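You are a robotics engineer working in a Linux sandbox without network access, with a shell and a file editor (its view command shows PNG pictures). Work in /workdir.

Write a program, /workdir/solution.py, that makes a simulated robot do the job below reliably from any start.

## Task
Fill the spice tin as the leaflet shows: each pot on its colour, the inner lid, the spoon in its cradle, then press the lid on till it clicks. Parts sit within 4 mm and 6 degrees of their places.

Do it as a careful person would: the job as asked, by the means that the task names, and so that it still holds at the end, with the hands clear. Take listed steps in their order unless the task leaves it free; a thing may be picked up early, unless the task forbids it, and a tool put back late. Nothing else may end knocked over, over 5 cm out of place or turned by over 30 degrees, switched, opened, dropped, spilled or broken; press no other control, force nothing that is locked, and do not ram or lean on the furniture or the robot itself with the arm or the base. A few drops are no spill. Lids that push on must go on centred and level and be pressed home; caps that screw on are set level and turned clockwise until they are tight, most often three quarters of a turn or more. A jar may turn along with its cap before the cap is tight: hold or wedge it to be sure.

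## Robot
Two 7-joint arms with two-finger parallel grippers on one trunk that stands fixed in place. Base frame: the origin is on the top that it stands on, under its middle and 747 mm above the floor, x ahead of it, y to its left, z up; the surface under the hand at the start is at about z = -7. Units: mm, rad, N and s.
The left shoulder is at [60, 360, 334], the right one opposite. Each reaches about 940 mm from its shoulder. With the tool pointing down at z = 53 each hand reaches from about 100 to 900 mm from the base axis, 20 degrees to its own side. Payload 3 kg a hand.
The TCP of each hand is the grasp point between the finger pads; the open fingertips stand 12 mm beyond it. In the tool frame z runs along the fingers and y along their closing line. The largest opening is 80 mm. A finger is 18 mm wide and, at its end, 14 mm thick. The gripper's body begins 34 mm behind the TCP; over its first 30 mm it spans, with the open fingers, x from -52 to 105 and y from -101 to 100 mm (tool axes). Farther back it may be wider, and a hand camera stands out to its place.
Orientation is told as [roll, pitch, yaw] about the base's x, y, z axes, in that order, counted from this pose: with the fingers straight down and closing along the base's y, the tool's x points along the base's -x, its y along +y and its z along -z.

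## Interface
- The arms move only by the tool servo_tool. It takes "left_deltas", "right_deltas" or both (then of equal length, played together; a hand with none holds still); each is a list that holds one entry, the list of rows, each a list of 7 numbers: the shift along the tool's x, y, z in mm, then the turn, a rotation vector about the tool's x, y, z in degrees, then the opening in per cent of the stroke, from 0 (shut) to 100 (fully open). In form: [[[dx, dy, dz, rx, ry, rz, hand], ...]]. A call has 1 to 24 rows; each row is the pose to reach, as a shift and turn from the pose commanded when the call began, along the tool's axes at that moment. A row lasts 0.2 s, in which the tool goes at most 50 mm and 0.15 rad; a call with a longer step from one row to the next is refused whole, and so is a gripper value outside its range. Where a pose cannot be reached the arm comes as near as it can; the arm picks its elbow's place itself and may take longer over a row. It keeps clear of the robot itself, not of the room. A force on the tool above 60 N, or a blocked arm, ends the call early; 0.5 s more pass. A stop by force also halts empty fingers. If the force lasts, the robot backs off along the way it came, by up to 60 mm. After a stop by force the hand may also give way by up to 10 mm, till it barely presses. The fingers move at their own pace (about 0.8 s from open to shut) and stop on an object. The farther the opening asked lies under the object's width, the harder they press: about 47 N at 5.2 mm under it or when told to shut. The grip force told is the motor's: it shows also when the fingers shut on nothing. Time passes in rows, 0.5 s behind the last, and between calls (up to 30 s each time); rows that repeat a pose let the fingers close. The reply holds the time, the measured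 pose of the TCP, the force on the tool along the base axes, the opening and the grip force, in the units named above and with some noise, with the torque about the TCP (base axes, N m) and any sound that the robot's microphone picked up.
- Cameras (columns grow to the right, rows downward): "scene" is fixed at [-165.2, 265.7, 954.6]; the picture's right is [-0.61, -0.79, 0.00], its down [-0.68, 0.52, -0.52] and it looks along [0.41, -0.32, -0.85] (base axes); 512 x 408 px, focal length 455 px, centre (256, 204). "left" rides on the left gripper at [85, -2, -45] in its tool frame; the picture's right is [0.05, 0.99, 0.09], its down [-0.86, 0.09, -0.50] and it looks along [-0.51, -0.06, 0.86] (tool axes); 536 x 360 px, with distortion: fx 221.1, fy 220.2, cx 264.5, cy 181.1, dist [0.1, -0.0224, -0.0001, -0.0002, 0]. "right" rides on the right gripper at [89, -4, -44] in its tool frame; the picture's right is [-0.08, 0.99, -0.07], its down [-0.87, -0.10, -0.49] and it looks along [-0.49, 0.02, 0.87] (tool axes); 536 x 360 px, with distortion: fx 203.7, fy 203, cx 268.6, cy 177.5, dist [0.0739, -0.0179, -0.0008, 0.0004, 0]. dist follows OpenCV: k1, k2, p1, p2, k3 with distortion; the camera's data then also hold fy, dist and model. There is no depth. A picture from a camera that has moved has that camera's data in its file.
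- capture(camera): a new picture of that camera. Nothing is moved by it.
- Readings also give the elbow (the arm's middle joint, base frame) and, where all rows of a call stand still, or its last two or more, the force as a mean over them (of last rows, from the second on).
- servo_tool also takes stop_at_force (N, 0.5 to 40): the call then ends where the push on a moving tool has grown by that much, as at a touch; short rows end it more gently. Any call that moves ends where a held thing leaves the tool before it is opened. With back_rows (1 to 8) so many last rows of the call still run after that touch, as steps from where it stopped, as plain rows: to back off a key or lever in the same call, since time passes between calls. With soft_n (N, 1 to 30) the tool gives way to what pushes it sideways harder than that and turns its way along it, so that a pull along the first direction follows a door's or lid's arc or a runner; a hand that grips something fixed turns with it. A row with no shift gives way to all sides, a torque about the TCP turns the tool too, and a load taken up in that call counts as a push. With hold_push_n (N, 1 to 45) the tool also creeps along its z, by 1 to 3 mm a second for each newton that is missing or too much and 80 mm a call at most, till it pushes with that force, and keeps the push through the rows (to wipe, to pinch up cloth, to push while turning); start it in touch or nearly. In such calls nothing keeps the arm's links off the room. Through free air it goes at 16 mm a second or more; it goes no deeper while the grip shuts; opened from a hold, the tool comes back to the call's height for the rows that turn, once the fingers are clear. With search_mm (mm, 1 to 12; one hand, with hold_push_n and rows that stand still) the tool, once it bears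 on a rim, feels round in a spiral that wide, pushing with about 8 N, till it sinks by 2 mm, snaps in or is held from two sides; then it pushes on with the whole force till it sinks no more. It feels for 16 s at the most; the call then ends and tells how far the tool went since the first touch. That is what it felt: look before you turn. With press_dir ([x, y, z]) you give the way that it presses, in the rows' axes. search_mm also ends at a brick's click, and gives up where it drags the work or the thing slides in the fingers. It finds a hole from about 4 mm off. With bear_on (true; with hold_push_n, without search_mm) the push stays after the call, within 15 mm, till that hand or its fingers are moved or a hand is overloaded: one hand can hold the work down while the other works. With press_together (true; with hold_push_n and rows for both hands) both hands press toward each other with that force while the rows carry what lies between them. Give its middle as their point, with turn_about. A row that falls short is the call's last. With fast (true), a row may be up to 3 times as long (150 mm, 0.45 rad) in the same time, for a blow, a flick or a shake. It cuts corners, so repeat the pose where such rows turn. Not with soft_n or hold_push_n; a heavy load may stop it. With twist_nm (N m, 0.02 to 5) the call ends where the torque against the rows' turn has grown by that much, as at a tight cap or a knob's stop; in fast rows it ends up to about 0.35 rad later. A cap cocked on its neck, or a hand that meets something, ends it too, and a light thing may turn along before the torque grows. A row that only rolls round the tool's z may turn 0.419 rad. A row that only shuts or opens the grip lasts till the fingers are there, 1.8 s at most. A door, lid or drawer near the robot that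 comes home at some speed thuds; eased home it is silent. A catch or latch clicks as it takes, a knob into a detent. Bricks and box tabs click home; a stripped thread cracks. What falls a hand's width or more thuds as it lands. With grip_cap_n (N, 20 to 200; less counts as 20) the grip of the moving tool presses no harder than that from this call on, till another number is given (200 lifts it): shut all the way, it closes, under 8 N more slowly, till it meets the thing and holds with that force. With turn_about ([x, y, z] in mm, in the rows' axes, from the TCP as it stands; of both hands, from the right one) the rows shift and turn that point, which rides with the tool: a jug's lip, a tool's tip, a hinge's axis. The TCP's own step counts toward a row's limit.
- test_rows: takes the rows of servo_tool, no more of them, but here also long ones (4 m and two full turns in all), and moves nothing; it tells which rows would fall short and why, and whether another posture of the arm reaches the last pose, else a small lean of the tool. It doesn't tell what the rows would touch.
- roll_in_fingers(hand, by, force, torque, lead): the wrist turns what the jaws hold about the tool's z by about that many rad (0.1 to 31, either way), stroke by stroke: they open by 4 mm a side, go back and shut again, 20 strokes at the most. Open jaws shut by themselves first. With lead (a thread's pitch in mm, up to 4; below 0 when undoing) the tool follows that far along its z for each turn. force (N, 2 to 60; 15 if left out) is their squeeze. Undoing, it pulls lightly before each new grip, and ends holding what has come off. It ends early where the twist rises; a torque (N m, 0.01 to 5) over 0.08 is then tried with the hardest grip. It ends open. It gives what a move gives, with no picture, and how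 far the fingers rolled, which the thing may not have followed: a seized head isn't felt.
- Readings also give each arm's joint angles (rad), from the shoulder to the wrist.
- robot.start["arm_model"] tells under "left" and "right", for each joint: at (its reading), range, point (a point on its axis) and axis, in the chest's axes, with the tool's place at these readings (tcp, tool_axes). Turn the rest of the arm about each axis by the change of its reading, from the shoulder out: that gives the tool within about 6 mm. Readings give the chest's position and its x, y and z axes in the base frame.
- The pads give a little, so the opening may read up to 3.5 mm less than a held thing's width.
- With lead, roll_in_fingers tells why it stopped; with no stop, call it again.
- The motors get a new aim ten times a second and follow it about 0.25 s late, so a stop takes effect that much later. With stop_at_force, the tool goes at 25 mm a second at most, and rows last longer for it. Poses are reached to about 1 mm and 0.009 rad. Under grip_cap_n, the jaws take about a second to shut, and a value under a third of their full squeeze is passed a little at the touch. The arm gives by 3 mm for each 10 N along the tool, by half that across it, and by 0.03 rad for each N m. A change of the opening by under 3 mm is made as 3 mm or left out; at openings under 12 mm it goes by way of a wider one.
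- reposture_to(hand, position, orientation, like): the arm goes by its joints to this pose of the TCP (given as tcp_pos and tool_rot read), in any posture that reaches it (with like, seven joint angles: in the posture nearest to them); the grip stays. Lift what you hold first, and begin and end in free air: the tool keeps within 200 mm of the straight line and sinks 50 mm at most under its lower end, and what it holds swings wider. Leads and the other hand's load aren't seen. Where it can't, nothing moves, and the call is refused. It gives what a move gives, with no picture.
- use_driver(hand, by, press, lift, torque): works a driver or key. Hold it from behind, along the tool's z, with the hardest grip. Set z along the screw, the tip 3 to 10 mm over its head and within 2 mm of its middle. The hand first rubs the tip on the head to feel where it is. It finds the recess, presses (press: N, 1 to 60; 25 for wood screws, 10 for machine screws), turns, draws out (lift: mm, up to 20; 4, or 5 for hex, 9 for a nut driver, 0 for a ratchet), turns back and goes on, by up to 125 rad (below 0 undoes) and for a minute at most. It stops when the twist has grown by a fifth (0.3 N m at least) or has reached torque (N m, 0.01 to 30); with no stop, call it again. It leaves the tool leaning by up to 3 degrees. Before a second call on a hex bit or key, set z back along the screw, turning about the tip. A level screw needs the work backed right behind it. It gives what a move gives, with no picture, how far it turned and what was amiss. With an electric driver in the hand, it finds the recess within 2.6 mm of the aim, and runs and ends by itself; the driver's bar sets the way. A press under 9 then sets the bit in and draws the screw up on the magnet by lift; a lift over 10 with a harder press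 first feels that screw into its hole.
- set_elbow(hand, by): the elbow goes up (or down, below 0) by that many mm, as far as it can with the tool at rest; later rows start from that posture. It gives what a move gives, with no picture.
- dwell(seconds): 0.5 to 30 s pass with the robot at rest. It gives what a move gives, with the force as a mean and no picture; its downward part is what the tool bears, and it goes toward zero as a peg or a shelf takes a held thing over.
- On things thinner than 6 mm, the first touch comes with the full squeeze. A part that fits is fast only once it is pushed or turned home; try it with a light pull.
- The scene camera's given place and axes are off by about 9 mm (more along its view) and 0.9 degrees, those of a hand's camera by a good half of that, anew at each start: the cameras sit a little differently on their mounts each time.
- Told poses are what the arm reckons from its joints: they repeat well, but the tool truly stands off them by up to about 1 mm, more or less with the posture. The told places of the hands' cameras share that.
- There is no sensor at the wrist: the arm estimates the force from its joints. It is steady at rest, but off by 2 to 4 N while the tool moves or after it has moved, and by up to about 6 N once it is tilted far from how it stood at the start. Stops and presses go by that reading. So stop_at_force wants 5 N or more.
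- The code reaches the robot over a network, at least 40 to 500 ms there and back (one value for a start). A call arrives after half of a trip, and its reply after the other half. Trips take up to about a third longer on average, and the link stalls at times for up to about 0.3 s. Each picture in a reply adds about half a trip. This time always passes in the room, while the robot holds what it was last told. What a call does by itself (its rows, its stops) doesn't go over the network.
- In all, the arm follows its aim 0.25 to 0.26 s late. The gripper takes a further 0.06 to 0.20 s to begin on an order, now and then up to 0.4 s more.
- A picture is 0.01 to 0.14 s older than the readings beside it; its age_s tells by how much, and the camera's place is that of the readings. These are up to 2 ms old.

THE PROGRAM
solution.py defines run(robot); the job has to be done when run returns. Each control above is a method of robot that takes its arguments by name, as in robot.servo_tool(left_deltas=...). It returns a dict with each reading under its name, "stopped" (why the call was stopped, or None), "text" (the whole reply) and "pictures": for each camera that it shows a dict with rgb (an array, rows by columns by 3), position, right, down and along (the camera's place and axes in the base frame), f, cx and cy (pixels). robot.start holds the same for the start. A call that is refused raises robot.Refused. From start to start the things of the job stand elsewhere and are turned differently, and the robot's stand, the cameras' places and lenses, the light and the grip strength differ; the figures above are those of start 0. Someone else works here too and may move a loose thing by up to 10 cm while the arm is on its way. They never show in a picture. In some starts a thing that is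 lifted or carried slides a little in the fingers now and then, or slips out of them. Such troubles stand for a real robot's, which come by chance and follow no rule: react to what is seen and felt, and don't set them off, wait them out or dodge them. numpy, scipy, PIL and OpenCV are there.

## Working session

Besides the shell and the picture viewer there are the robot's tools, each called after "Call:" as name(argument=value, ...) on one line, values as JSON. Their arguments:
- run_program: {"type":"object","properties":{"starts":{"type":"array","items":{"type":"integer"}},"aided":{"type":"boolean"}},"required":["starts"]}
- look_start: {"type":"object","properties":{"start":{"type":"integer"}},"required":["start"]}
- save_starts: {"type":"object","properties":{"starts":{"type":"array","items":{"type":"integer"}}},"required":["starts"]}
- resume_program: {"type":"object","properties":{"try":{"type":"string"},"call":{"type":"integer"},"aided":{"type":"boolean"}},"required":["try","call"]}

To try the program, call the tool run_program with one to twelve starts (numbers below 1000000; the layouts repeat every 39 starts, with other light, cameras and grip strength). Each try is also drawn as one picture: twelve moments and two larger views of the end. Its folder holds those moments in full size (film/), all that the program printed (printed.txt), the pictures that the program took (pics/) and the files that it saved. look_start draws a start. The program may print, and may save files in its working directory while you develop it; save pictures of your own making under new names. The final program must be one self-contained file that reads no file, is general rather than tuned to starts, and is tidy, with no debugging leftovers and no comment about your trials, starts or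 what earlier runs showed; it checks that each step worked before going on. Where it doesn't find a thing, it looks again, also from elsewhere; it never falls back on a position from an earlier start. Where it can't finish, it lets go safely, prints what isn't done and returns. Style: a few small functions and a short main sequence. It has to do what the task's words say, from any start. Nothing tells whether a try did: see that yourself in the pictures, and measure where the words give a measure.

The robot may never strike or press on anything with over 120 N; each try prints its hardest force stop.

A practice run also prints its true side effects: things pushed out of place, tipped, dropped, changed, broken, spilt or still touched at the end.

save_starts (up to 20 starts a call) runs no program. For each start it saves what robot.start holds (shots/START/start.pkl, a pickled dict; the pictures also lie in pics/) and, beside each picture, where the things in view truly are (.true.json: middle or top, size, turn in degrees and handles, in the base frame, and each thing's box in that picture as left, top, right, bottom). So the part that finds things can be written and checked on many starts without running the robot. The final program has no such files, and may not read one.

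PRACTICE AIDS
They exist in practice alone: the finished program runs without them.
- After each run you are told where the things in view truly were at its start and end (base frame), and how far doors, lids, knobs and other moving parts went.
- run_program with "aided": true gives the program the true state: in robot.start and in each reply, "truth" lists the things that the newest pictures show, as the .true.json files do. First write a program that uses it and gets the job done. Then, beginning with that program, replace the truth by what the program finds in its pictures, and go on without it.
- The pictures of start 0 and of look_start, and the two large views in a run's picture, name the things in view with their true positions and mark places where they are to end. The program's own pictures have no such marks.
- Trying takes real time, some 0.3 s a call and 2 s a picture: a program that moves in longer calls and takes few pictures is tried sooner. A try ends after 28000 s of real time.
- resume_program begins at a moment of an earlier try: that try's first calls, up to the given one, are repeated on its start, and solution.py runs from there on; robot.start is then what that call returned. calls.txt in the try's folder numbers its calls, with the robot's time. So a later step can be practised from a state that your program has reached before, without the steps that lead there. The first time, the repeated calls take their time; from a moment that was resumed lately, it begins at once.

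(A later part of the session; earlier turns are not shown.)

View /workdir/tmp/chk.png

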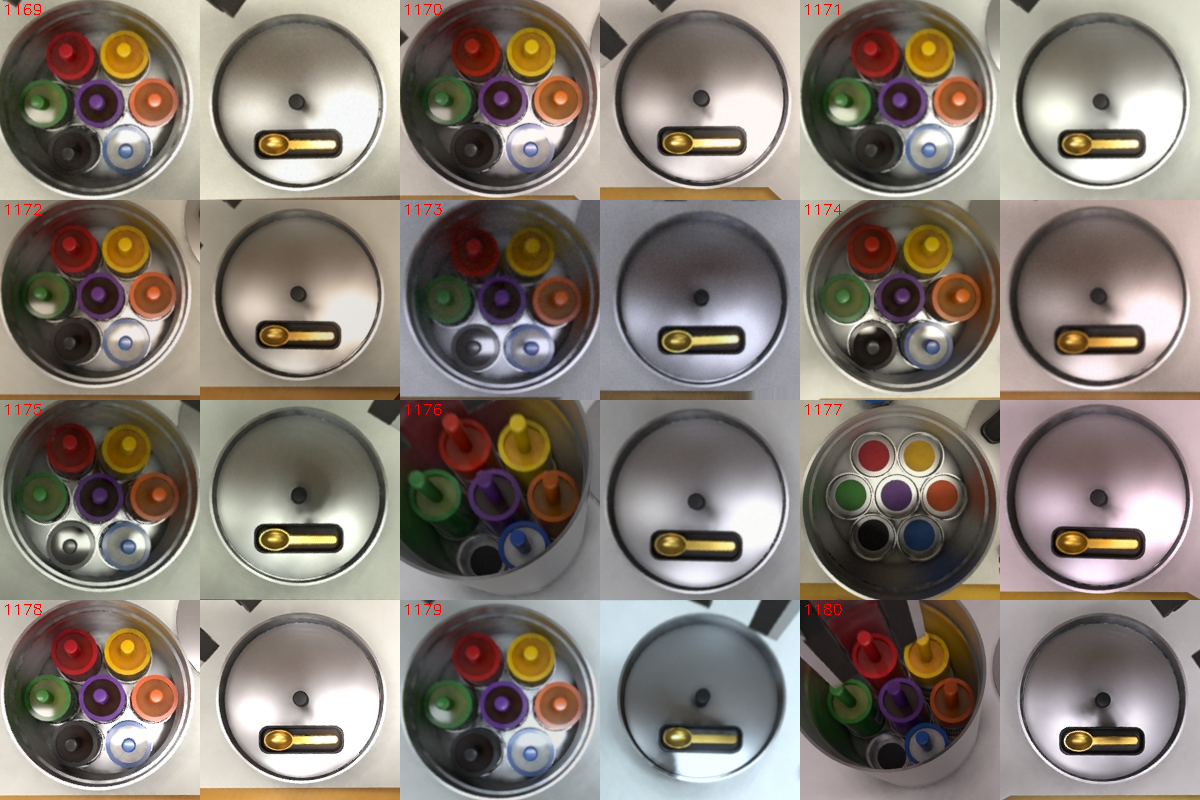

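```bash
cd /workdir && cmp solution.py tmp/solution_054.py && wc -l solution.py && cat tmp/sheet.py && cat tmp/chk.py && cat tmp/strip.py && ls -d */ | head -30
```

```text
1363 solution.py
"""contact sheet: the layer checks (pots, spoon, lid) of each try, from the program's own pictures"""
import sys,glob,json,os,cv2,numpy as np
def shots(run):
    for f in sorted(glob.glob(run+'/pics/*.json'),key=lambda f:int(os.path.basename(f).split('_')[0])):
        if 'scene' in f or 'true' in f: continue
        d=json.load(open(f)); d['n']=int(os.path.basename(f).split('_')[0]); d['png']=f[:-4]+'png'; yield d
def meet(ds):
    A=np.zeros((3,3));b=np.zeros(3)
    for d in ds:
        u=np.array(d['along']);P=np.eye(3)-np.outer(u,u);A+=P;b+=P@d['position']
    return np.linalg.lstsq(A,b,rcond=None)[0]
def plan(d,c,z,half=125,px=250):
    g=np.linspace(half,-half,px); X,Y=np.meshgrid(g,g,indexing='ij')
    P=np.dstack([c[0]+X,c[1]+Y,np.full_like(X,z)])-d['position']
    R=np.array([d['right'],d['down'],d['along']]); K=np.array([[d['f'],0,d['cx']],[0,d['fy'],d['cy']],[0,0,1]])
    uv=cv2.projectPoints((P@R.T).reshape(-1,3),np.zeros(3),np.zeros(3),K,np.array(d['dist'],float))[0].reshape(px,px,2)
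    return cv2.remap(cv2.imread(d['png']),uv.astype(np.float32),None,cv2.INTER_CUBIC)
rows=[]
for run in sorted(glob.glob('runs/%s_*'%sys.argv[1])):
    S=list(shots(run)); last=S[-3:]
    c=np.mean([np.array(d['position'])+230*np.array(d['along']) for d in last],0)
    ok=[np.linalg.norm(np.array(d['position'])+230*np.array(d['along'])-c)<45 for d in S]
    T=[k for k in range(22,len(S)-2) if all(ok[k:k+3]) and not(k+3<len(S) and ok[k+3])]
    print(run,len(S),[S[k]['n'] for k in T])
    ims=[plan(S[k+1],c,c[2]+z) for k,z in zip(T[-3:],(10,25,40))]
    ims=[np.zeros((250,250,3),np.uint8)]*(3-len(ims))+ims
    im=np.hstack(ims); cv2.putText(im,run.split('start')[1],(2,14),0,0.5,(0,0,255),1); rows.append(im)
rows+=[0*rows[0]]*(len(rows)%2)
cv2.imwrite('tmp/sheet_%s.png'%sys.argv[1],np.vstack([np.hstack(rows[k:k+2]) for k in range(0,len(rows),2)]))
"""measure inner lid and spoon in the last pictures that show them, against the layout's true turn"""
import pickle,json,sys,glob,re,os,cv2,numpy as np
sys.path.insert(0,'.')
import importlib.util as U
sp=U.spec_from_file_location('S','tmp/solution_052.py'); S=U.module_from_spec(sp); sp.loader.exec_module(S)
np.set_printoptions(precision=1,suppress=True)
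class R: start=pickle.load(open('shots/0/start.pkl','rb'))
C=pickle.load(open('tmp/sp1.pkl','rb'))
def told(p):
    t=np.eye(4); t[:3]=np.column_stack([p[k] for k in("right","down","along","position")]); return t
num=lambda f:int(os.path.basename(f).split('_')[0])
tiles=[]
for run in sorted(sum((glob.glob('runs/%s*'%a) for a in sys.argv[1:]),[])):
    c=C[int(run.split('start')[1])%39]; sc=c['scale']; b=S.Bench(R); views=[]
    mounts={a.side:S.inv(a.pose)@told(R.start['pictures'][a.side]) for a in b.arms}
    tin=S.Thing('tin',S.TIN,sc,c['layout'])
    il=S.Thing('il',S.INNER_LID,sc,c['layout']@S.shift(z=sc*S.LEDGE)); spn=S.Thing('s',S.SPOON,sc,c['layout']@S.shift(*sc*S.CRADLE[:3,3]))
    good=[]; M=[]; pots=None
    for f in sorted((f for f in glob.glob(run+'/pics/*.json') if 'scene' not in f),key=num)[::-1]:
        p=json.load(open(f)); a=b.arms['right' in f]; d=tin.middle-p['position']
        if S.unit(d)@p['along']<0.97 or S.norm(d)>330: continue
        p['rgb']=cv2.imread(f[:-4]+'png')[...,::-1]; a.pose=told(p)@S.inv(mounts[a.side]); a.opening=22; v=S.View(a,p); v.n=num(f); v.raw=p['rgb']
        a.white=np.ones(3); w=S.colours_at(S.apply(tin.frame,S.at_height(S.loop(125),0)),[v],[tin]); a.white=np.median(w[w[:,2]>=np.median(w[:,2])],axis=0) if len(w)>4 else np.full(3,180.)
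        if len(good)<4:
            i1,q=max((S.fit(il.at(il.pose@S.shift(x,y)),[v],[],(5,5,3,0,0,0.15),8) for x,y in ((0,0),(5,0),(-5,0),(0,5),(0,-5))),key=lambda r:r[1])
            s1,q2=max((S.fit(spn.at(i1.pose@S.shift(x,-48*sc,6*sc)),[v],[],(3,3,0.1,0,0,0.1),4) for x in (-2,0,2)),key=lambda r:r[1])
            if q>0.6 and q2>0.4 and S.mismatch(s1,S.BRASS,[v],[])<0.5:
                t1,q3=max((S.fit(tin.at(i1.pose@S.shift(x,y,-sc*S.LEDGE)@S.turn(z=S.heading(S.inv(i1.pose)@tin.pose))),[v],[i1],(3,3,0.3,0,0,0),2) for x,y in S.lattice((-1.5,0,1.5),(-1.5,0,1.5))),key=lambda r:r[1])
                rel=lambda a:(S.inv(a.pose)@s1.pose)[:2,3]-(0,-48*sc)
                yaw=lambda a:np.degrees(S.heading(S.inv(tin.pose)@a.pose))
                good.append(v); M.append([yaw(i1),yaw(s1),*(i1.pose-t1.pose)[:2,3],*rel(t1),*rel(i1),q,q2,q3])
        if good and S.fit(il,[v],[],(5,5,3,0,0,0.15),8)[1]<0.45:
            P=[S.Thing('p',S.POT,sc,c['layout']@S.shift(*sc*w,4),None,S.shift(*w,4)) for w in S.WELLS]
            if S.fit(S.joined(tin,P),[v],[],(5,5,3,0,0,0.05),10)[1]>0.4: pots=v; break
    if not good: print(run[5:],'not measured'); continue
    m=np.median(M,0)
    print(run[5:],len(good),'fit',m[8:],'| inner %+.1f deg %.1f mm | spoon %+.1f deg, %.1f mm (tin) %.1f mm (cradle)'%(m[0],S.norm(m[2:4]),m[1],S.norm(m[4:6]),S.norm(m[6:8])))
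    ims=[]
    for v,z in ((pots,40),(good[0],70)):
        g=np.linspace(-115,115,200); P=np.dstack([*np.meshgrid(g,-g),np.full((200,200),z)])
        ims.append(S.sample(np.ascontiguousarray(v.raw),v.pixels(S.apply(S.inv(v.pose)@tin.frame,P)))[...,::-1] if v else np.zeros((200,200,3),np.uint8))
    im=np.hstack(ims).copy(); cv2.putText(im,run.split('start')[1],(2,14),0,0.5,(0,0,255),1); tiles.append(im)
tiles+=[0*tiles[0]]*(-len(tiles)%3)
cv2.imwrite('tmp/chk.png',np.vstack([np.hstack(tiles[k:k+3]) for k in range(0,len(tiles),3)]))
import sys,glob,os,cv2,numpy as np
run,a,b=sys.argv[1],int(sys.argv[2]),int(sys.argv[3])
n=lambda f:int(os.path.basename(f).split('_')[0])
F=[f for f in sorted(glob.glob('runs/%s/pics/*.png'%run),key=n) if a<=n(f)<=b]
I=[]
for f in F:
    im=cv2.resize(cv2.imread(f),(322,216),interpolation=cv2.INTER_AREA); cv2.putText(im,os.path.basename(f)[:5],(2,14),0,0.5,(0,0,255),1); I.append(im)
I+=[0*I[0]]*(-len(I)%5)
cv2.imwrite('tmp/strip.png',np.vstack([np.hstack(I[k:k+5]) for k in range(0,len(I),5)])); print(len(F))
__pycache__/
pics/
runs/
shots/
src/
src_bak16/
src_bak21/
src_bak24/
src_bak27/
src_bak30/
src_bak31/
src_bak32/
src_bak35/
src_bak39/
src_bak45/
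src_bak52/
src_bak54/
start0/
tmp/
```

```bash
cd /workdir && python3 tmp/sheet.py 054; ls -la tmp/sheet_054.png
```

```text
runs/054_start1169 80 [288, 363, 407]
runs/054_start1170 101 [379, 447, 488]
runs/054_start1171 86 [322, 391, 429]
runs/054_start1172 87 [318, 391, 429]
runs/054_start1173 95 [308, 379, 467]
runs/054_start1174 93 [322, 421, 468]
runs/054_start1175 79 [279, 348, 387]
runs/054_start1176 80 [287, 360, 404]
runs/054_start1177 88 [287, 399, 443]
runs/054_start1178 105 [319, 480, 520]
runs/054_start1179 80 [285, 361, 400]
runs/054_start1180 81 [289, 362, 403]
-rw-r--r-- 1 agent agent 3164255 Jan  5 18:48 tmp/sheet_054.png
```

View /workdir/tmp/sheet_054.png

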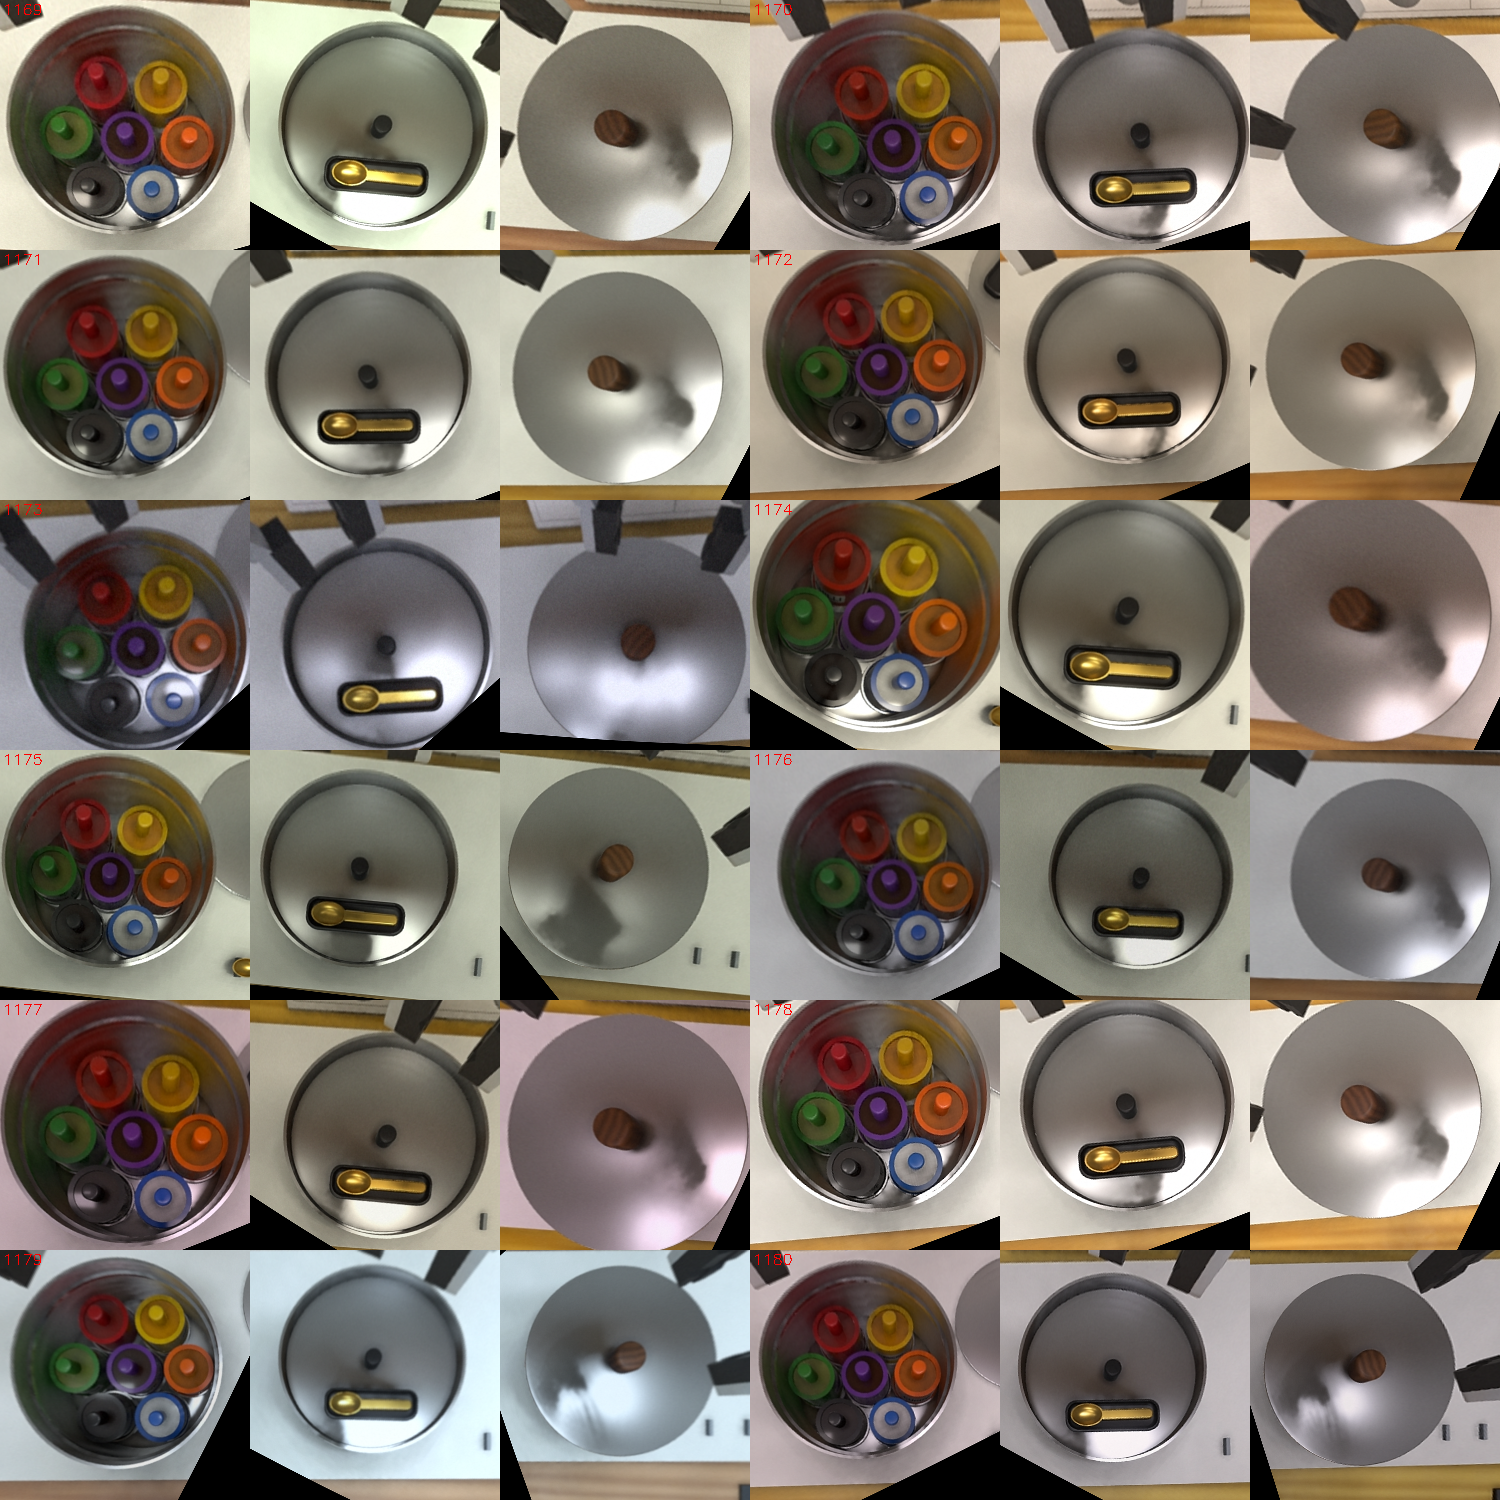

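Call:
run_program(starts=[1181,1182,1183,1184,1185,1186,1187,1188,1189,1190,1191,1192])

```text
start 1181: the program ran to its end; ended at 638 s after 448 calls; force stops 0; side effects: none; picture: runs/055_start1181/film.png
truly, at the start (base frame, mm): yellow spice pot middle [486.0, 67.0, 36.0], turned 33.0 degrees; red spice pot middle [501.0, -73.0, 36.0], turned 39.0 degrees; green spice pot middle [334.0, 300.0, 24.0], turned 64.0 degrees; black spice pot middle [279.0, 161.0, 36.0], turned 60.0 degrees; blue spice pot middle [331.0, 203.0, 36.0], turned 148.0 degrees; orange spice pot middle [277.0, 59.0, 36.0], turned -116.0 degrees; purple spice pot middle [446.0, 271.0, 24.0], turned -89.0 degrees; flat inner lid middle [415.0, -306.0, 19.0], turned 6.0 degrees; brass spice spoon middle [224.0, -286.0, 20.0], turned -93.0 degrees; spice tin lid middle [229.0, -564.0, 29.0], turned 159.0 degrees; leaflet middle [628.0, -167.0, 131.0], turned -93.0 degrees
truly, at the end (base frame, mm): flat inner lid middle [317.0, -91.0, 78.0], turned -94.0 degrees; brass spice spoon middle [269.0, -87.0, 79.0], turned -93.0 degrees; spice tin lid middle [316.0, -91.0, 95.0], turned -147.0 degrees; steel spice tin middle [316.0, -91.0, 46.0], turned -93.0 degrees; white prep board middle [342.0, -168.0, 7.0], turned -93.0 degrees; leaflet middle [628.0, -167.0, 131.0], turned -93.0 degrees; wooden tasting tray middle [595.0, 842.0, 8.0], turned -144.0 degrees
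Mishap with the red pot: the left arm stopped: stopped in row 4 (left hand): the held thing left the tool; the commanded pose is now the measured one.
Mishap with the red pot: the left arm stopped: stopped in row 4 (left hand): the held thing left the tool; the commanded pose is now the measured one.
Done: the tin is filled and its lid has clicked home.

start 1182: the program ran to its end; ended at 477 s after 375 calls; force stops 0; side effects: none; picture: runs/055_start1182/film.png
truly, at the start (base frame, mm): yellow spice pot middle [455.0, 327.0, 27.0], turned -175.0 degrees; red spice pot middle [350.0, 130.0, 33.0], turned 126.0 degrees; green spice pot middle [274.0, 146.0, 33.0], turned -3.0 degrees; black spice pot middle [296.0, 338.0, 21.0], turned -99.0 degrees; blue spice pot middle [378.0, 355.0, 21.0], turned -108.0 degrees; orange spice pot middle [229.0, 214.0, 33.0], turned 74.0 degrees; purple spice pot middle [453.0, 170.0, 33.0], turned 135.0 degrees; flat inner lid middle [441.0, -230.0, 15.0], turned 97.0 degrees; brass spice spoon middle [256.0, -236.0, 16.0], turned -89.0 degrees; spice tin lid middle [311.0, -421.0, 28.0], turned 30.0 degrees; leaflet middle [650.0, -101.0, 126.0], turned -88.0 degrees; white prep board middle [361.0, -112.0, 3.0], turned -89.0 degrees; steel spice tin middle [331.0, -38.0, 44.0], turned -89.0 degrees
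truly, at the end (base frame, mm): spice tin lid middle [331.0, -37.0, 95.0], turned 24.0 degrees; steel spice tin middle [331.0, -37.0, 44.0], turned -89.0 degrees; green t-shirt middle [441.0, -776.0, -4.0], its own corners (two of the hem, then the upper outer ends) [[295.0, -984.0, -5.0], [596.0, -977.0, -4.0], [669.0, -670.0, -3.0], [208.0, -680.0, -3.0]], the middle of its top edge [437.0, -596.0, -5.0], 100% lying open; white prep board middle [361.0, -112.0, 3.0], turned -89.0 degrees; leaflet middle [650.0, -101.0, 126.0], turned -88.0 degrees
Done: the tin is filled and its lid has clicked home.

start 1183: the program ran to its end; ended at 660 s after 406 calls; force stops 0; side effects: none; picture: runs/055_start1183/film.png
truly, at the start (base frame, mm): yellow spice pot middle [376.0, 242.0, 36.0], turned 151.0 degrees; green spice pot middle [463.0, -39.0, 36.0], turned -90.0 degrees; black spice pot middle [492.0, 49.0, 36.0], turned -144.0 degrees; blue spice pot middle [498.0, 155.0, 36.0], turned -81.0 degrees; purple spice pot middle [461.0, 255.0, 36.0], turned -179.0 degrees; flat inner lid middle [397.0, -290.0, 18.0], turned -109.0 degrees; brass spice spoon middle [237.0, -285.0, 20.0], turned -91.0 degrees; spice tin lid middle [287.0, -569.0, 32.0], turned 113.0 degrees; leaflet middle [637.0, -163.0, 130.0], turned -91.0 degrees
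truly, at the end (base frame, mm): yellow spice pot middle [382.0, -113.0, 40.0], turned 148.0 degrees; red spice pot middle [382.0, -47.0, 40.0], turned -51.0 degrees; green spice pot middle [325.0, -13.0, 40.0], turned -48.0 degrees; black spice pot middle [266.0, -45.0, 40.0], turned -12.0 degrees; blue spice pot middle [267.0, -111.0, 40.0], turned -58.0 degrees; purple spice pot middle [324.0, -80.0, 40.0], turned 174.0 degrees; flat inner lid middle [324.0, -80.0, 81.0], turned -92.0 degrees; brass spice spoon middle [275.0, -77.0, 82.0], turned -89.0 degrees; spice tin lid middle [324.0, -79.0, 98.0], turned 157.0 degrees; steel spice tin middle [324.0, -79.0, 47.0], turned -91.0 degrees; white prep board middle [352.0, -158.0, 6.0], turned -91.0 degrees; white spoon middle [563.0, 769.0, 8.0], turned -78.0 degrees; wooden tasting tray middle [574.0, 779.0, 8.0], turned -93.0 degrees; leaflet middle [637.0, -163.0, 130.0], turned -91.0 degrees; blue ramekin middle [668.0, 853.0, 24.0], turned -91.0 degrees
Mishap with the red pot: the way to the red pot has changed.
Mishap with the spoon: the spoon has moved.
Done: the tin is filled and its lid has clicked home.

start 1184: the program ran to its end; ended at 520 s after 393 calls; force stops 0; side effects: none; picture: runs/055_start1184/film.png
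truly, at the start (base frame, mm): yellow spice pot middle [486.0, -8.0, 38.0], turned -170.0 degrees; red spice pot middle [148.0, 263.0, 38.0], turned 133.0 degrees; green spice pot middle [267.0, 302.0, 38.0], turned -72.0 degrees; black spice pot middle [383.0, 358.0, 26.0], turned 119.0 degrees; blue spice pot middle [414.0, 190.0, 38.0], turned -154.0 degrees; orange spice pot middle [159.0, 186.0, 38.0], turned -90.0 degrees; purple spice pot middle [419.0, 272.0, 38.0], turned 92.0 degrees; flat inner lid middle [437.0, -258.0, 20.0], turned 10.0 degrees; brass spice spoon middle [261.0, -250.0, 22.0], turned -83.0 degrees; spice tin lid middle [326.0, -469.0, 33.0], turned -32.0 degrees; leaflet middle [644.0, -80.0, 132.0], turned -84.0 degrees
truly, at the end (base frame, mm): flat inner lid middle [319.0, -38.0, 80.0], turned -84.0 degrees; brass spice spoon middle [271.0, -42.0, 81.0], turned -84.0 degrees; spice tin lid middle [319.0, -38.0, 97.0], turned -22.0 degrees; steel spice tin middle [319.0, -38.0, 48.0], turned -83.0 degrees; white prep board middle [357.0, -112.0, 9.0], turned -83.0 degrees; white spoon middle [422.0, 848.0, 9.0], turned -69.0 degrees; wooden tasting tray middle [431.0, 858.0, 9.0], turned -84.0 degrees; blue ramekin middle [506.0, 904.0, 24.0], turned -84.0 degrees; leaflet middle [644.0, -80.0, 132.0], turned -84.0 degrees
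Done: the tin is filled and its lid has clicked home.

start 1185: the program ran to its end; ended at 582 s after 417 calls; force stops 0; side effects: none; picture: runs/055_start1185/film.png
truly, at the start (base frame, mm): yellow spice pot middle [312.0, 674.0, 31.0], turned -57.0 degrees; red spice pot middle [454.0, 524.0, 36.0], turned -167.0 degrees; green spice pot middle [443.0, 378.0, 36.0], turned 171.0 degrees; black spice pot middle [400.0, 716.0, 25.0], turned 39.0 degrees; blue spice pot middle [269.0, 466.0, 36.0], turned 22.0 degrees; orange spice pot middle [229.0, 600.0, 36.0], turned -87.0 degrees; purple spice pot middle [335.0, 490.0, 36.0], turned -173.0 degrees; flat inner lid middle [430.0, 138.0, 19.0], turned -171.0 degrees; spice tin lid middle [211.0, -103.0, 29.0], turned -44.0 degrees; leaflet middle [620.0, 240.0, 131.0], turned -87.0 degrees; steel spice tin middle [302.0, 319.0, 47.0], turned -88.0 degrees; white prep board middle [335.0, 246.0, 7.0], turned -88.0 degrees
truly, at the end (base frame, mm): spice tin lid middle [302.0, 319.0, 97.0], turned -45.0 degrees; steel spice tin middle [302.0, 319.0, 47.0], turned -88.0 degrees; white prep board middle [335.0, 246.0, 7.0], turned -88.0 degrees; green t-shirt middle [426.0, -416.0, 0.0], its own corners (two of the hem, then the upper outer ends) [[284.0, -627.0, 0.0], [585.0, -615.0, 1.0], [652.0, -305.0, 1.0], [192.0, -324.0, 1.0]], the middle of its top edge [419.0, -236.0, 0.0], 100% lying open; leaflet middle [620.0, 240.0, 131.0], turned -87.0 degrees
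Mishap with the inner lid: the left arm stopped: stopped in row 6 (left hand): the held thing left the tool; the commanded pose is now the measured one.
Mishap with the spoon: the left arm stopped: stopped in row 4 (left hand): the held thing left the tool; the commanded pose is now the measured one.
Done: the tin is filled and its lid has clicked home.

start 1186: the program ran to its end; ended at 662 s after 377 calls; force stops 0; side effects: none; picture: runs/055_start1186/film.png
truly, at the start (base frame, mm): yellow spice pot middle [270.0, 260.0, 31.0], turned 3.0 degrees; red spice pot middle [481.0, -54.0, 31.0], turned 109.0 degrees; green spice pot middle [176.0, 247.0, 31.0], turned 89.0 degrees; black spice pot middle [422.0, 338.0, 19.0], turned -161.0 degrees; blue spice pot middle [473.0, 241.0, 31.0], turned 21.0 degrees; orange spice pot middle [324.0, 190.0, 31.0], turned 141.0 degrees; purple spice pot middle [381.0, 106.0, 31.0], turned -60.0 degrees; flat inner lid middle [458.0, -246.0, 14.0], turned 63.0 degrees; brass spice spoon middle [255.0, -282.0, 16.0], turned 99.0 degrees; spice tin lid middle [295.0, -543.0, 25.0], turned -44.0 degrees; leaflet middle [643.0, -175.0, 127.0], turned -85.0 degrees; white prep board middle [358.0, -135.0, 3.0], turned -86.0 degrees; steel spice tin middle [324.0, -58.0, 40.0], turned -86.0 degrees
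truly, at the end (base frame, mm): flat inner lid middle [326.0, -58.0, 71.0], turned -87.0 degrees; brass spice spoon middle [280.0, -60.0, 71.0], turned -88.0 degrees; spice tin lid middle [324.0, -58.0, 86.0], turned 14.0 degrees; steel spice tin middle [324.0, -58.0, 40.0], turned -87.0 degrees; white prep board middle [358.0, -135.0, 3.0], turned -86.0 degrees; wooden tasting tray middle [489.0, 850.0, 5.0], turned -89.0 degrees; leaflet middle [643.0, -175.0, 127.0], turned -85.0 degrees; blue ramekin middle [573.0, 891.0, 20.0], turned -89.0 degrees
Done: the tin is filled and its lid has clicked home.

start 1187: the program ran to its end; ended at 513 s after 388 calls; force stops 0; side effects: none; picture: runs/055_start1187/film.png
truly, at the start (base frame, mm): yellow spice pot middle [462.0, 321.0, 21.0], turned -79.0 degrees; red spice pot middle [251.0, 79.0, 33.0], turned -76.0 degrees; green spice pot middle [453.0, 46.0, 33.0], turned 87.0 degrees; black spice pot middle [345.0, 150.0, 33.0], turned -139.0 degrees; blue spice pot middle [456.0, 132.0, 33.0], turned 136.0 degrees; orange spice pot middle [392.0, 198.0, 33.0], turned 178.0 degrees; purple spice pot middle [221.0, 266.0, 33.0], turned 14.0 degrees; flat inner lid middle [412.0, -262.0, 17.0], turned 81.0 degrees; brass spice spoon middle [235.0, -268.0, 19.0], turned -92.0 degrees; spice tin lid middle [283.0, -502.0, 29.0], turned 86.0 degrees; leaflet middle [627.0, -181.0, 129.0], turned -92.0 degrees; white prep board middle [349.0, -145.0, 6.0], turned -92.0 degrees; steel spice tin middle [323.0, -66.0, 43.0], turned -92.0 degrees
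truly, at the end (base frame, mm): red spice pot middle [374.0, -39.0, 37.0], turned -92.0 degrees; green spice pot middle [324.0, -8.0, 37.0], turned 78.0 degrees; black spice pot middle [271.0, -34.0, 37.0], turned -138.0 degrees; orange spice pot middle [318.0, -126.0, 37.0], turned 174.0 degrees; purple spice pot middle [322.0, -66.0, 37.0], turned 16.0 degrees; flat inner lid middle [322.0, -65.0, 73.0], turned -93.0 degrees; brass spice spoon middle [277.0, -63.0, 74.0], turned -93.0 degrees; spice tin lid middle [321.0, -66.0, 89.0], turned 142.0 degrees; steel spice tin middle [321.0, -66.0, 43.0], turned -93.0 degrees; white prep board middle [349.0, -145.0, 6.0], turned -92.0 degrees; wooden tasting tray middle [591.0, 793.0, 7.0], turned -88.0 degrees; leaflet middle [627.0, -181.0, 129.0], turned -92.0 degrees
Done: the tin is filled and its lid has clicked home.

start 1188: the program ran to its end; ended at 468 s after 367 calls; force stops 0; side effects: none; picture: runs/055_start1188/film.png
truly, at the start (base frame, mm): yellow spice pot middle [497.0, -72.0, 34.0], turned 9.0 degrees; red spice pot middle [510.0, 213.0, 34.0], turned 68.0 degrees; green spice pot middle [238.0, 220.0, 34.0], turned 115.0 degrees; black spice pot middle [402.0, 310.0, 22.0], turned 122.0 degrees; blue spice pot middle [320.0, 64.0, 34.0], turned 127.0 degrees; orange spice pot middle [190.0, 80.0, 27.0], turned 44.0 degrees; purple spice pot middle [470.0, 133.0, 34.0], turned -8.0 degrees; flat inner lid middle [423.0, -283.0, 17.0], turned 84.0 degrees; brass spice spoon middle [243.0, -263.0, 19.0], turned -94.0 degrees; spice tin lid middle [262.0, -559.0, 27.0], turned 38.0 degrees; leaflet middle [644.0, -172.0, 128.0], turned -94.0 degrees; white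 prep board middle [360.0, -151.0, 5.0], turned -94.0 degrees; steel spice tin middle [337.0, -74.0, 44.0], turned -94.0 degrees
truly, at the end (base frame, mm): yellow spice pot middle [387.0, -111.0, 38.0], turned 4.0 degrees; red spice pot middle [392.0, -48.0, 38.0], turned 69.0 degrees; orange spice pot middle [331.0, -138.0, 38.0], turned -3.0 degrees; purple spice pot middle [336.0, -76.0, 38.0], turned -6.0 degrees; flat inner lid middle [336.0, -75.0, 76.0], turned -95.0 degrees; brass spice spoon middle [287.0, -70.0, 77.0], turned -96.0 degrees; spice tin lid middle [336.0, -75.0, 92.0], turned 99.0 degrees; steel spice tin middle [336.0, -75.0, 44.0], turned -94.0 degrees; white prep board middle [360.0, -151.0, 5.0], turned -94.0 degrees; wooden tasting tray middle [625.0, 775.0, 6.0], turned -99.0 degrees; white spoon middle [613.0, 766.0, 6.0], turned -84.0 degrees; leaflet middle [644.0, -172.0, 128.0], turned -94.0 degrees
Done: the tin is filled and its lid has clicked home.

start 1189: the program ran to its end; ended at 508 s after 367 calls; force stops 0; side effects: none; picture: runs/055_start1189/film.png
truly, at the start (base frame, mm): yellow spice pot middle [338.0, 269.0, 26.0], turned -74.0 degrees; green spice pot middle [441.0, 183.0, 26.0], turned -104.0 degrees; black spice pot middle [445.0, 288.0, 26.0], turned 13.0 degrees; blue spice pot middle [340.0, 353.0, 15.0], turned -85.0 degrees; orange spice pot middle [476.0, 1.0, 26.0], turned 158.0 degrees; purple spice pot middle [265.0, 215.0, 26.0], turned -76.0 degrees; flat inner lid middle [407.0, -234.0, 10.0], turned 165.0 degrees; spice tin lid middle [256.0, -485.0, 20.0], turned -177.0 degrees; leaflet middle [640.0, -90.0, 123.0], turned -85.0 degrees; steel spice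 tin middle [320.0, -39.0, 36.0], turned -85.0 degrees; white prep board middle [356.0, -115.0, -1.0], turned -85.0 degrees
truly, at the end (base frame, mm): flat inner lid middle [320.0, -40.0, 66.0], turned -85.0 degrees; brass spice spoon middle [276.0, -44.0, 67.0], turned -86.0 degrees; spice tin lid middle [320.0, -40.0, 82.0], turned -104.0 degrees; steel spice tin middle [320.0, -40.0, 36.0], turned -85.0 degrees; white prep board middle [356.0, -115.0, -1.0], turned -85.0 degrees; white spoon middle [473.0, 863.0, 1.0], turned -70.0 degrees; wooden tasting tray middle [482.0, 875.0, 1.0], turned -85.0 degrees; leaflet middle [640.0, -90.0, 123.0], turned -85.0 degrees
Done: the tin is filled and its lid has clicked home.

start 1190: the program ran to its end; ended at 649 s after 390 calls; force stops 0; side effects: none; picture: runs/055_start1190/film.png
truly, at the start (base frame, mm): yellow spice pot middle [437.0, 286.0, 34.0], turned 31.0 degrees; red spice pot middle [155.0, 96.0, 29.0], turned 30.0 degrees; green spice pot middle [293.0, 197.0, 34.0], turned 43.0 degrees; black spice pot middle [297.0, 333.0, 23.0], turned 116.0 degrees; blue spice pot middle [449.0, 49.0, 34.0], turned -112.0 degrees; orange spice pot middle [311.0, 127.0, 34.0], turned 4.0 degrees; purple spice pot middle [214.0, 235.0, 34.0], turned -42.0 degrees; flat inner lid middle [421.0, -252.0, 17.0], turned 133.0 degrees; brass spice spoon middle [266.0, -254.0, 18.0], turned -83.0 degrees; spice tin lid middle [332.0, -542.0, 27.0], turned 168.0 degrees; leaflet middle [640.0, -86.0, 129.0], turned -83.0 degrees; white prep board middle [357.0, -120.0, 5.0], turned -83.0 degrees; steel spice tin middle [320.0, -48.0, 45.0], turned -83.0 degrees
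truly, at the end (base frame, mm): flat inner lid middle [321.0, -48.0, 77.0], turned -84.0 degrees; brass spice spoon middle [273.0, -52.0, 77.0], turned -84.0 degrees; spice tin lid middle [320.0, -47.0, 93.0], turned -179.0 degrees; steel spice tin middle [320.0, -47.0, 45.0], turned -83.0 degrees; white prep board middle [357.0, -120.0, 5.0], turned -83.0 degrees; leaflet middle [640.0, -86.0, 129.0], turned -83.0 degrees; wooden tasting tray middle [452.0, 873.0, 7.0], turned -83.0 degrees
Mishap with the red pot: the red pot has moved.
Done: the tin is filled and its lid has clicked home.

start 1191: the program ran to its end; ended at 564 s after 401 calls; force stops 0; side effects: none; picture: runs/055_start1191/film.png
truly, at the start (base frame, mm): yellow spice pot middle [448.0, 299.0, 23.0], turned 166.0 degrees; red spice pot middle [170.0, 116.0, 35.0], turned -34.0 degrees; green spice pot middle [205.0, 228.0, 35.0], turned -98.0 degrees; black spice pot middle [366.0, 296.0, 23.0], turned 155.0 degrees; blue spice pot middle [452.0, 108.0, 35.0], turned 157.0 degrees; orange spice pot middle [412.0, 193.0, 35.0], turned -85.0 degrees; purple spice pot middle [330.0, 69.0, 35.0], turned -138.0 degrees; flat inner lid middle [402.0, -291.0, 17.0], turned -157.0 degrees; brass spice spoon middle [217.0, -290.0, 19.0], turned -90.0 degrees; spice tin lid middle [241.0, -582.0, 27.0], turned -139.0 degrees; leaflet middle [613.0, -109.0, 129.0], turned -88.0 degrees
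truly, at the end (base frame, mm): flat inner lid middle [299.0, -92.0, 78.0], turned -92.0 degrees; brass spice spoon middle [251.0, -90.0, 79.0], turned -91.0 degrees; spice tin lid middle [299.0, -92.0, 96.0], turned -72.0 degrees; steel spice tin middle [299.0, -92.0, 46.0], turned -91.0 degrees; white prep board middle [327.0, -168.0, 5.0], turned -90.0 degrees; white spoon middle [537.0, 795.0, 6.0], turned -75.0 degrees; wooden tasting tray middle [547.0, 805.0, 6.0], turned -90.0 degrees; leaflet middle [613.0, -109.0, 129.0], turned -88.0 degrees; blue ramekin middle [634.0, 845.0, 22.0], turned -90.0 degrees
Done: the tin is filled and its lid has clicked home.

start 1192: the program ran to its end; ended at 563 s after 403 calls; force stops 0; side effects: none; picture: runs/055_start1192/film.png
truly, at the start (base frame, mm): yellow spice pot middle [356.0, 173.0, 36.0], turned -90.0 degrees; red spice pot middle [440.0, 203.0, 36.0], turned -175.0 degrees; green spice pot middle [424.0, 382.0, 25.0], turned -48.0 degrees; black spice pot middle [219.0, 320.0, 36.0], turned -36.0 degrees; blue spice pot middle [248.0, 144.0, 36.0], turned -46.0 degrees; orange spice pot middle [349.0, 294.0, 36.0], turned 37.0 degrees; purple spice pot middle [318.0, 395.0, 25.0], turned 105.0 degrees; flat inner lid middle [370.0, -224.0, 20.0], turned -179.0 degrees; brass spice spoon middle [219.0, -200.0, 21.0], turned -91.0 degrees; spice tin lid middle [238.0, -479.0, 29.0], turned 5.0 degrees; leaflet middle [614.0, -85.0, 132.0], turned -91.0 degrees; steel spice tin middle [302.0, -6.0, 46.0], turned -91.0 degrees; white prep board middle [329.0, -81.0, 9.0], turned -91.0 degrees
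truly, at the end (base frame, mm): flat inner lid middle [304.0, -7.0, 76.0], turned -91.0 degrees; brass spice spoon middle [257.0, -6.0, 77.0], turned -92.0 degrees; spice tin lid middle [302.0, -6.0, 92.0], turned 88.0 degrees; steel spice tin middle [302.0, -6.0, 46.0], turned -91.0 degrees; white prep board middle [330.0, -81.0, 9.0], turned -91.0 degrees; leaflet middle [614.0, -85.0, 132.0], turned -91.0 degrees; wooden tasting tray middle [563.0, 907.0, 9.0], turned -104.0 degrees; blue ramekin middle [636.0, 927.0, 24.0], turned -91.0 degrees
Mishap with the orange pot: the fingers missed the orange pot.
Done: the tin is filled and its lid has clicked home.
```

```bash
cd /workdir && python3 tmp/sheet.py 055 && python3 tmp/chk.py 055
```

```text
runs/055_start1181 97 [338, 439, 481]
runs/055_start1182 81 [286, 365, 404]
runs/055_start1183 93 [313, 402, 442]
runs/055_start1184 80 [307, 380, 423]
runs/055_start1185 91 [274, 408, 449]
runs/055_start1186 80 [293, 414]
runs/055_start1187 84 [310, 380, 419]
runs/055_start1188 80 [283, 353, 395]
runs/055_start1189 80 [284, 353, 397]
runs/055_start1190 86 [311, 426]
runs/055_start1191 85 [286, 391, 435]
runs/055_start1192 88 [320, 392, 437]
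055_start1181 4 fit [0.8 0.7 0.8] | inner -1.4 deg 1.2 mm | spoon -0.4 deg, 1.2 mm (tin) 0.5 mm (cradle)
055_start1182 3 fit [0.8 0.7 0.7] | inner -0.8 deg 0.6 mm | spoon +1.2 deg, 1.7 mm (tin) 1.3 mm (cradle)
055_start1183 4 fit [0.8 0.6 0.7] | inner -0.9 deg 0.5 mm | spoon +0.8 deg, 1.7 mm (tin) 1.1 mm (cradle)
055_start1184 4 fit [0.8 0.6 0.8] | inner -0.1 deg 0.5 mm | spoon +0.1 deg, 0.9 mm (tin) 0.7 mm (cradle)
055_start1185 1 fit [0.9 0.7 0.9] | inner +0.6 deg 0.2 mm | spoon -0.6 deg, 0.7 mm (tin) 0.5 mm (cradle)
055_start1186 4 fit [0.8 0.7 0.7] | inner -1.3 deg 1.7 mm | spoon -1.8 deg, 2.0 mm (tin) 1.6 mm (cradle)
055_start1187 2 fit [0.7 0.6 0.5] | inner -1.5 deg 1.1 mm | spoon -1.7 deg, 1.9 mm (tin) 2.0 mm (cradle)
055_start1188 3 fit [0.8 0.7 0.8] | inner -0.7 deg 1.8 mm | spoon -2.2 deg, 2.8 mm (tin) 2.3 mm (cradle)
055_start1189 4 fit [0.8 0.7 0.8] | inner +0.7 deg 0.4 mm | spoon -0.7 deg, 1.7 mm (tin) 0.6 mm (cradle)
055_start1190 4 fit [0.8 0.7 0.8] | inner -0.4 deg 0.9 mm | spoon -0.8 deg, 0.7 mm (tin) 0.8 mm (cradle)
055_start1191 4 fit [0.8 0.7 0.8] | inner -1.5 deg 0.6 mm | spoon -1.3 deg, 1.2 mm (tin) 0.4 mm (cradle)
055_start1192 4 fit [0.8 0.6 0.6] | inner -0.2 deg 1.8 mm | spoon -0.3 deg, 0.5 mm (tin) 1.5 mm (cradle)
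```

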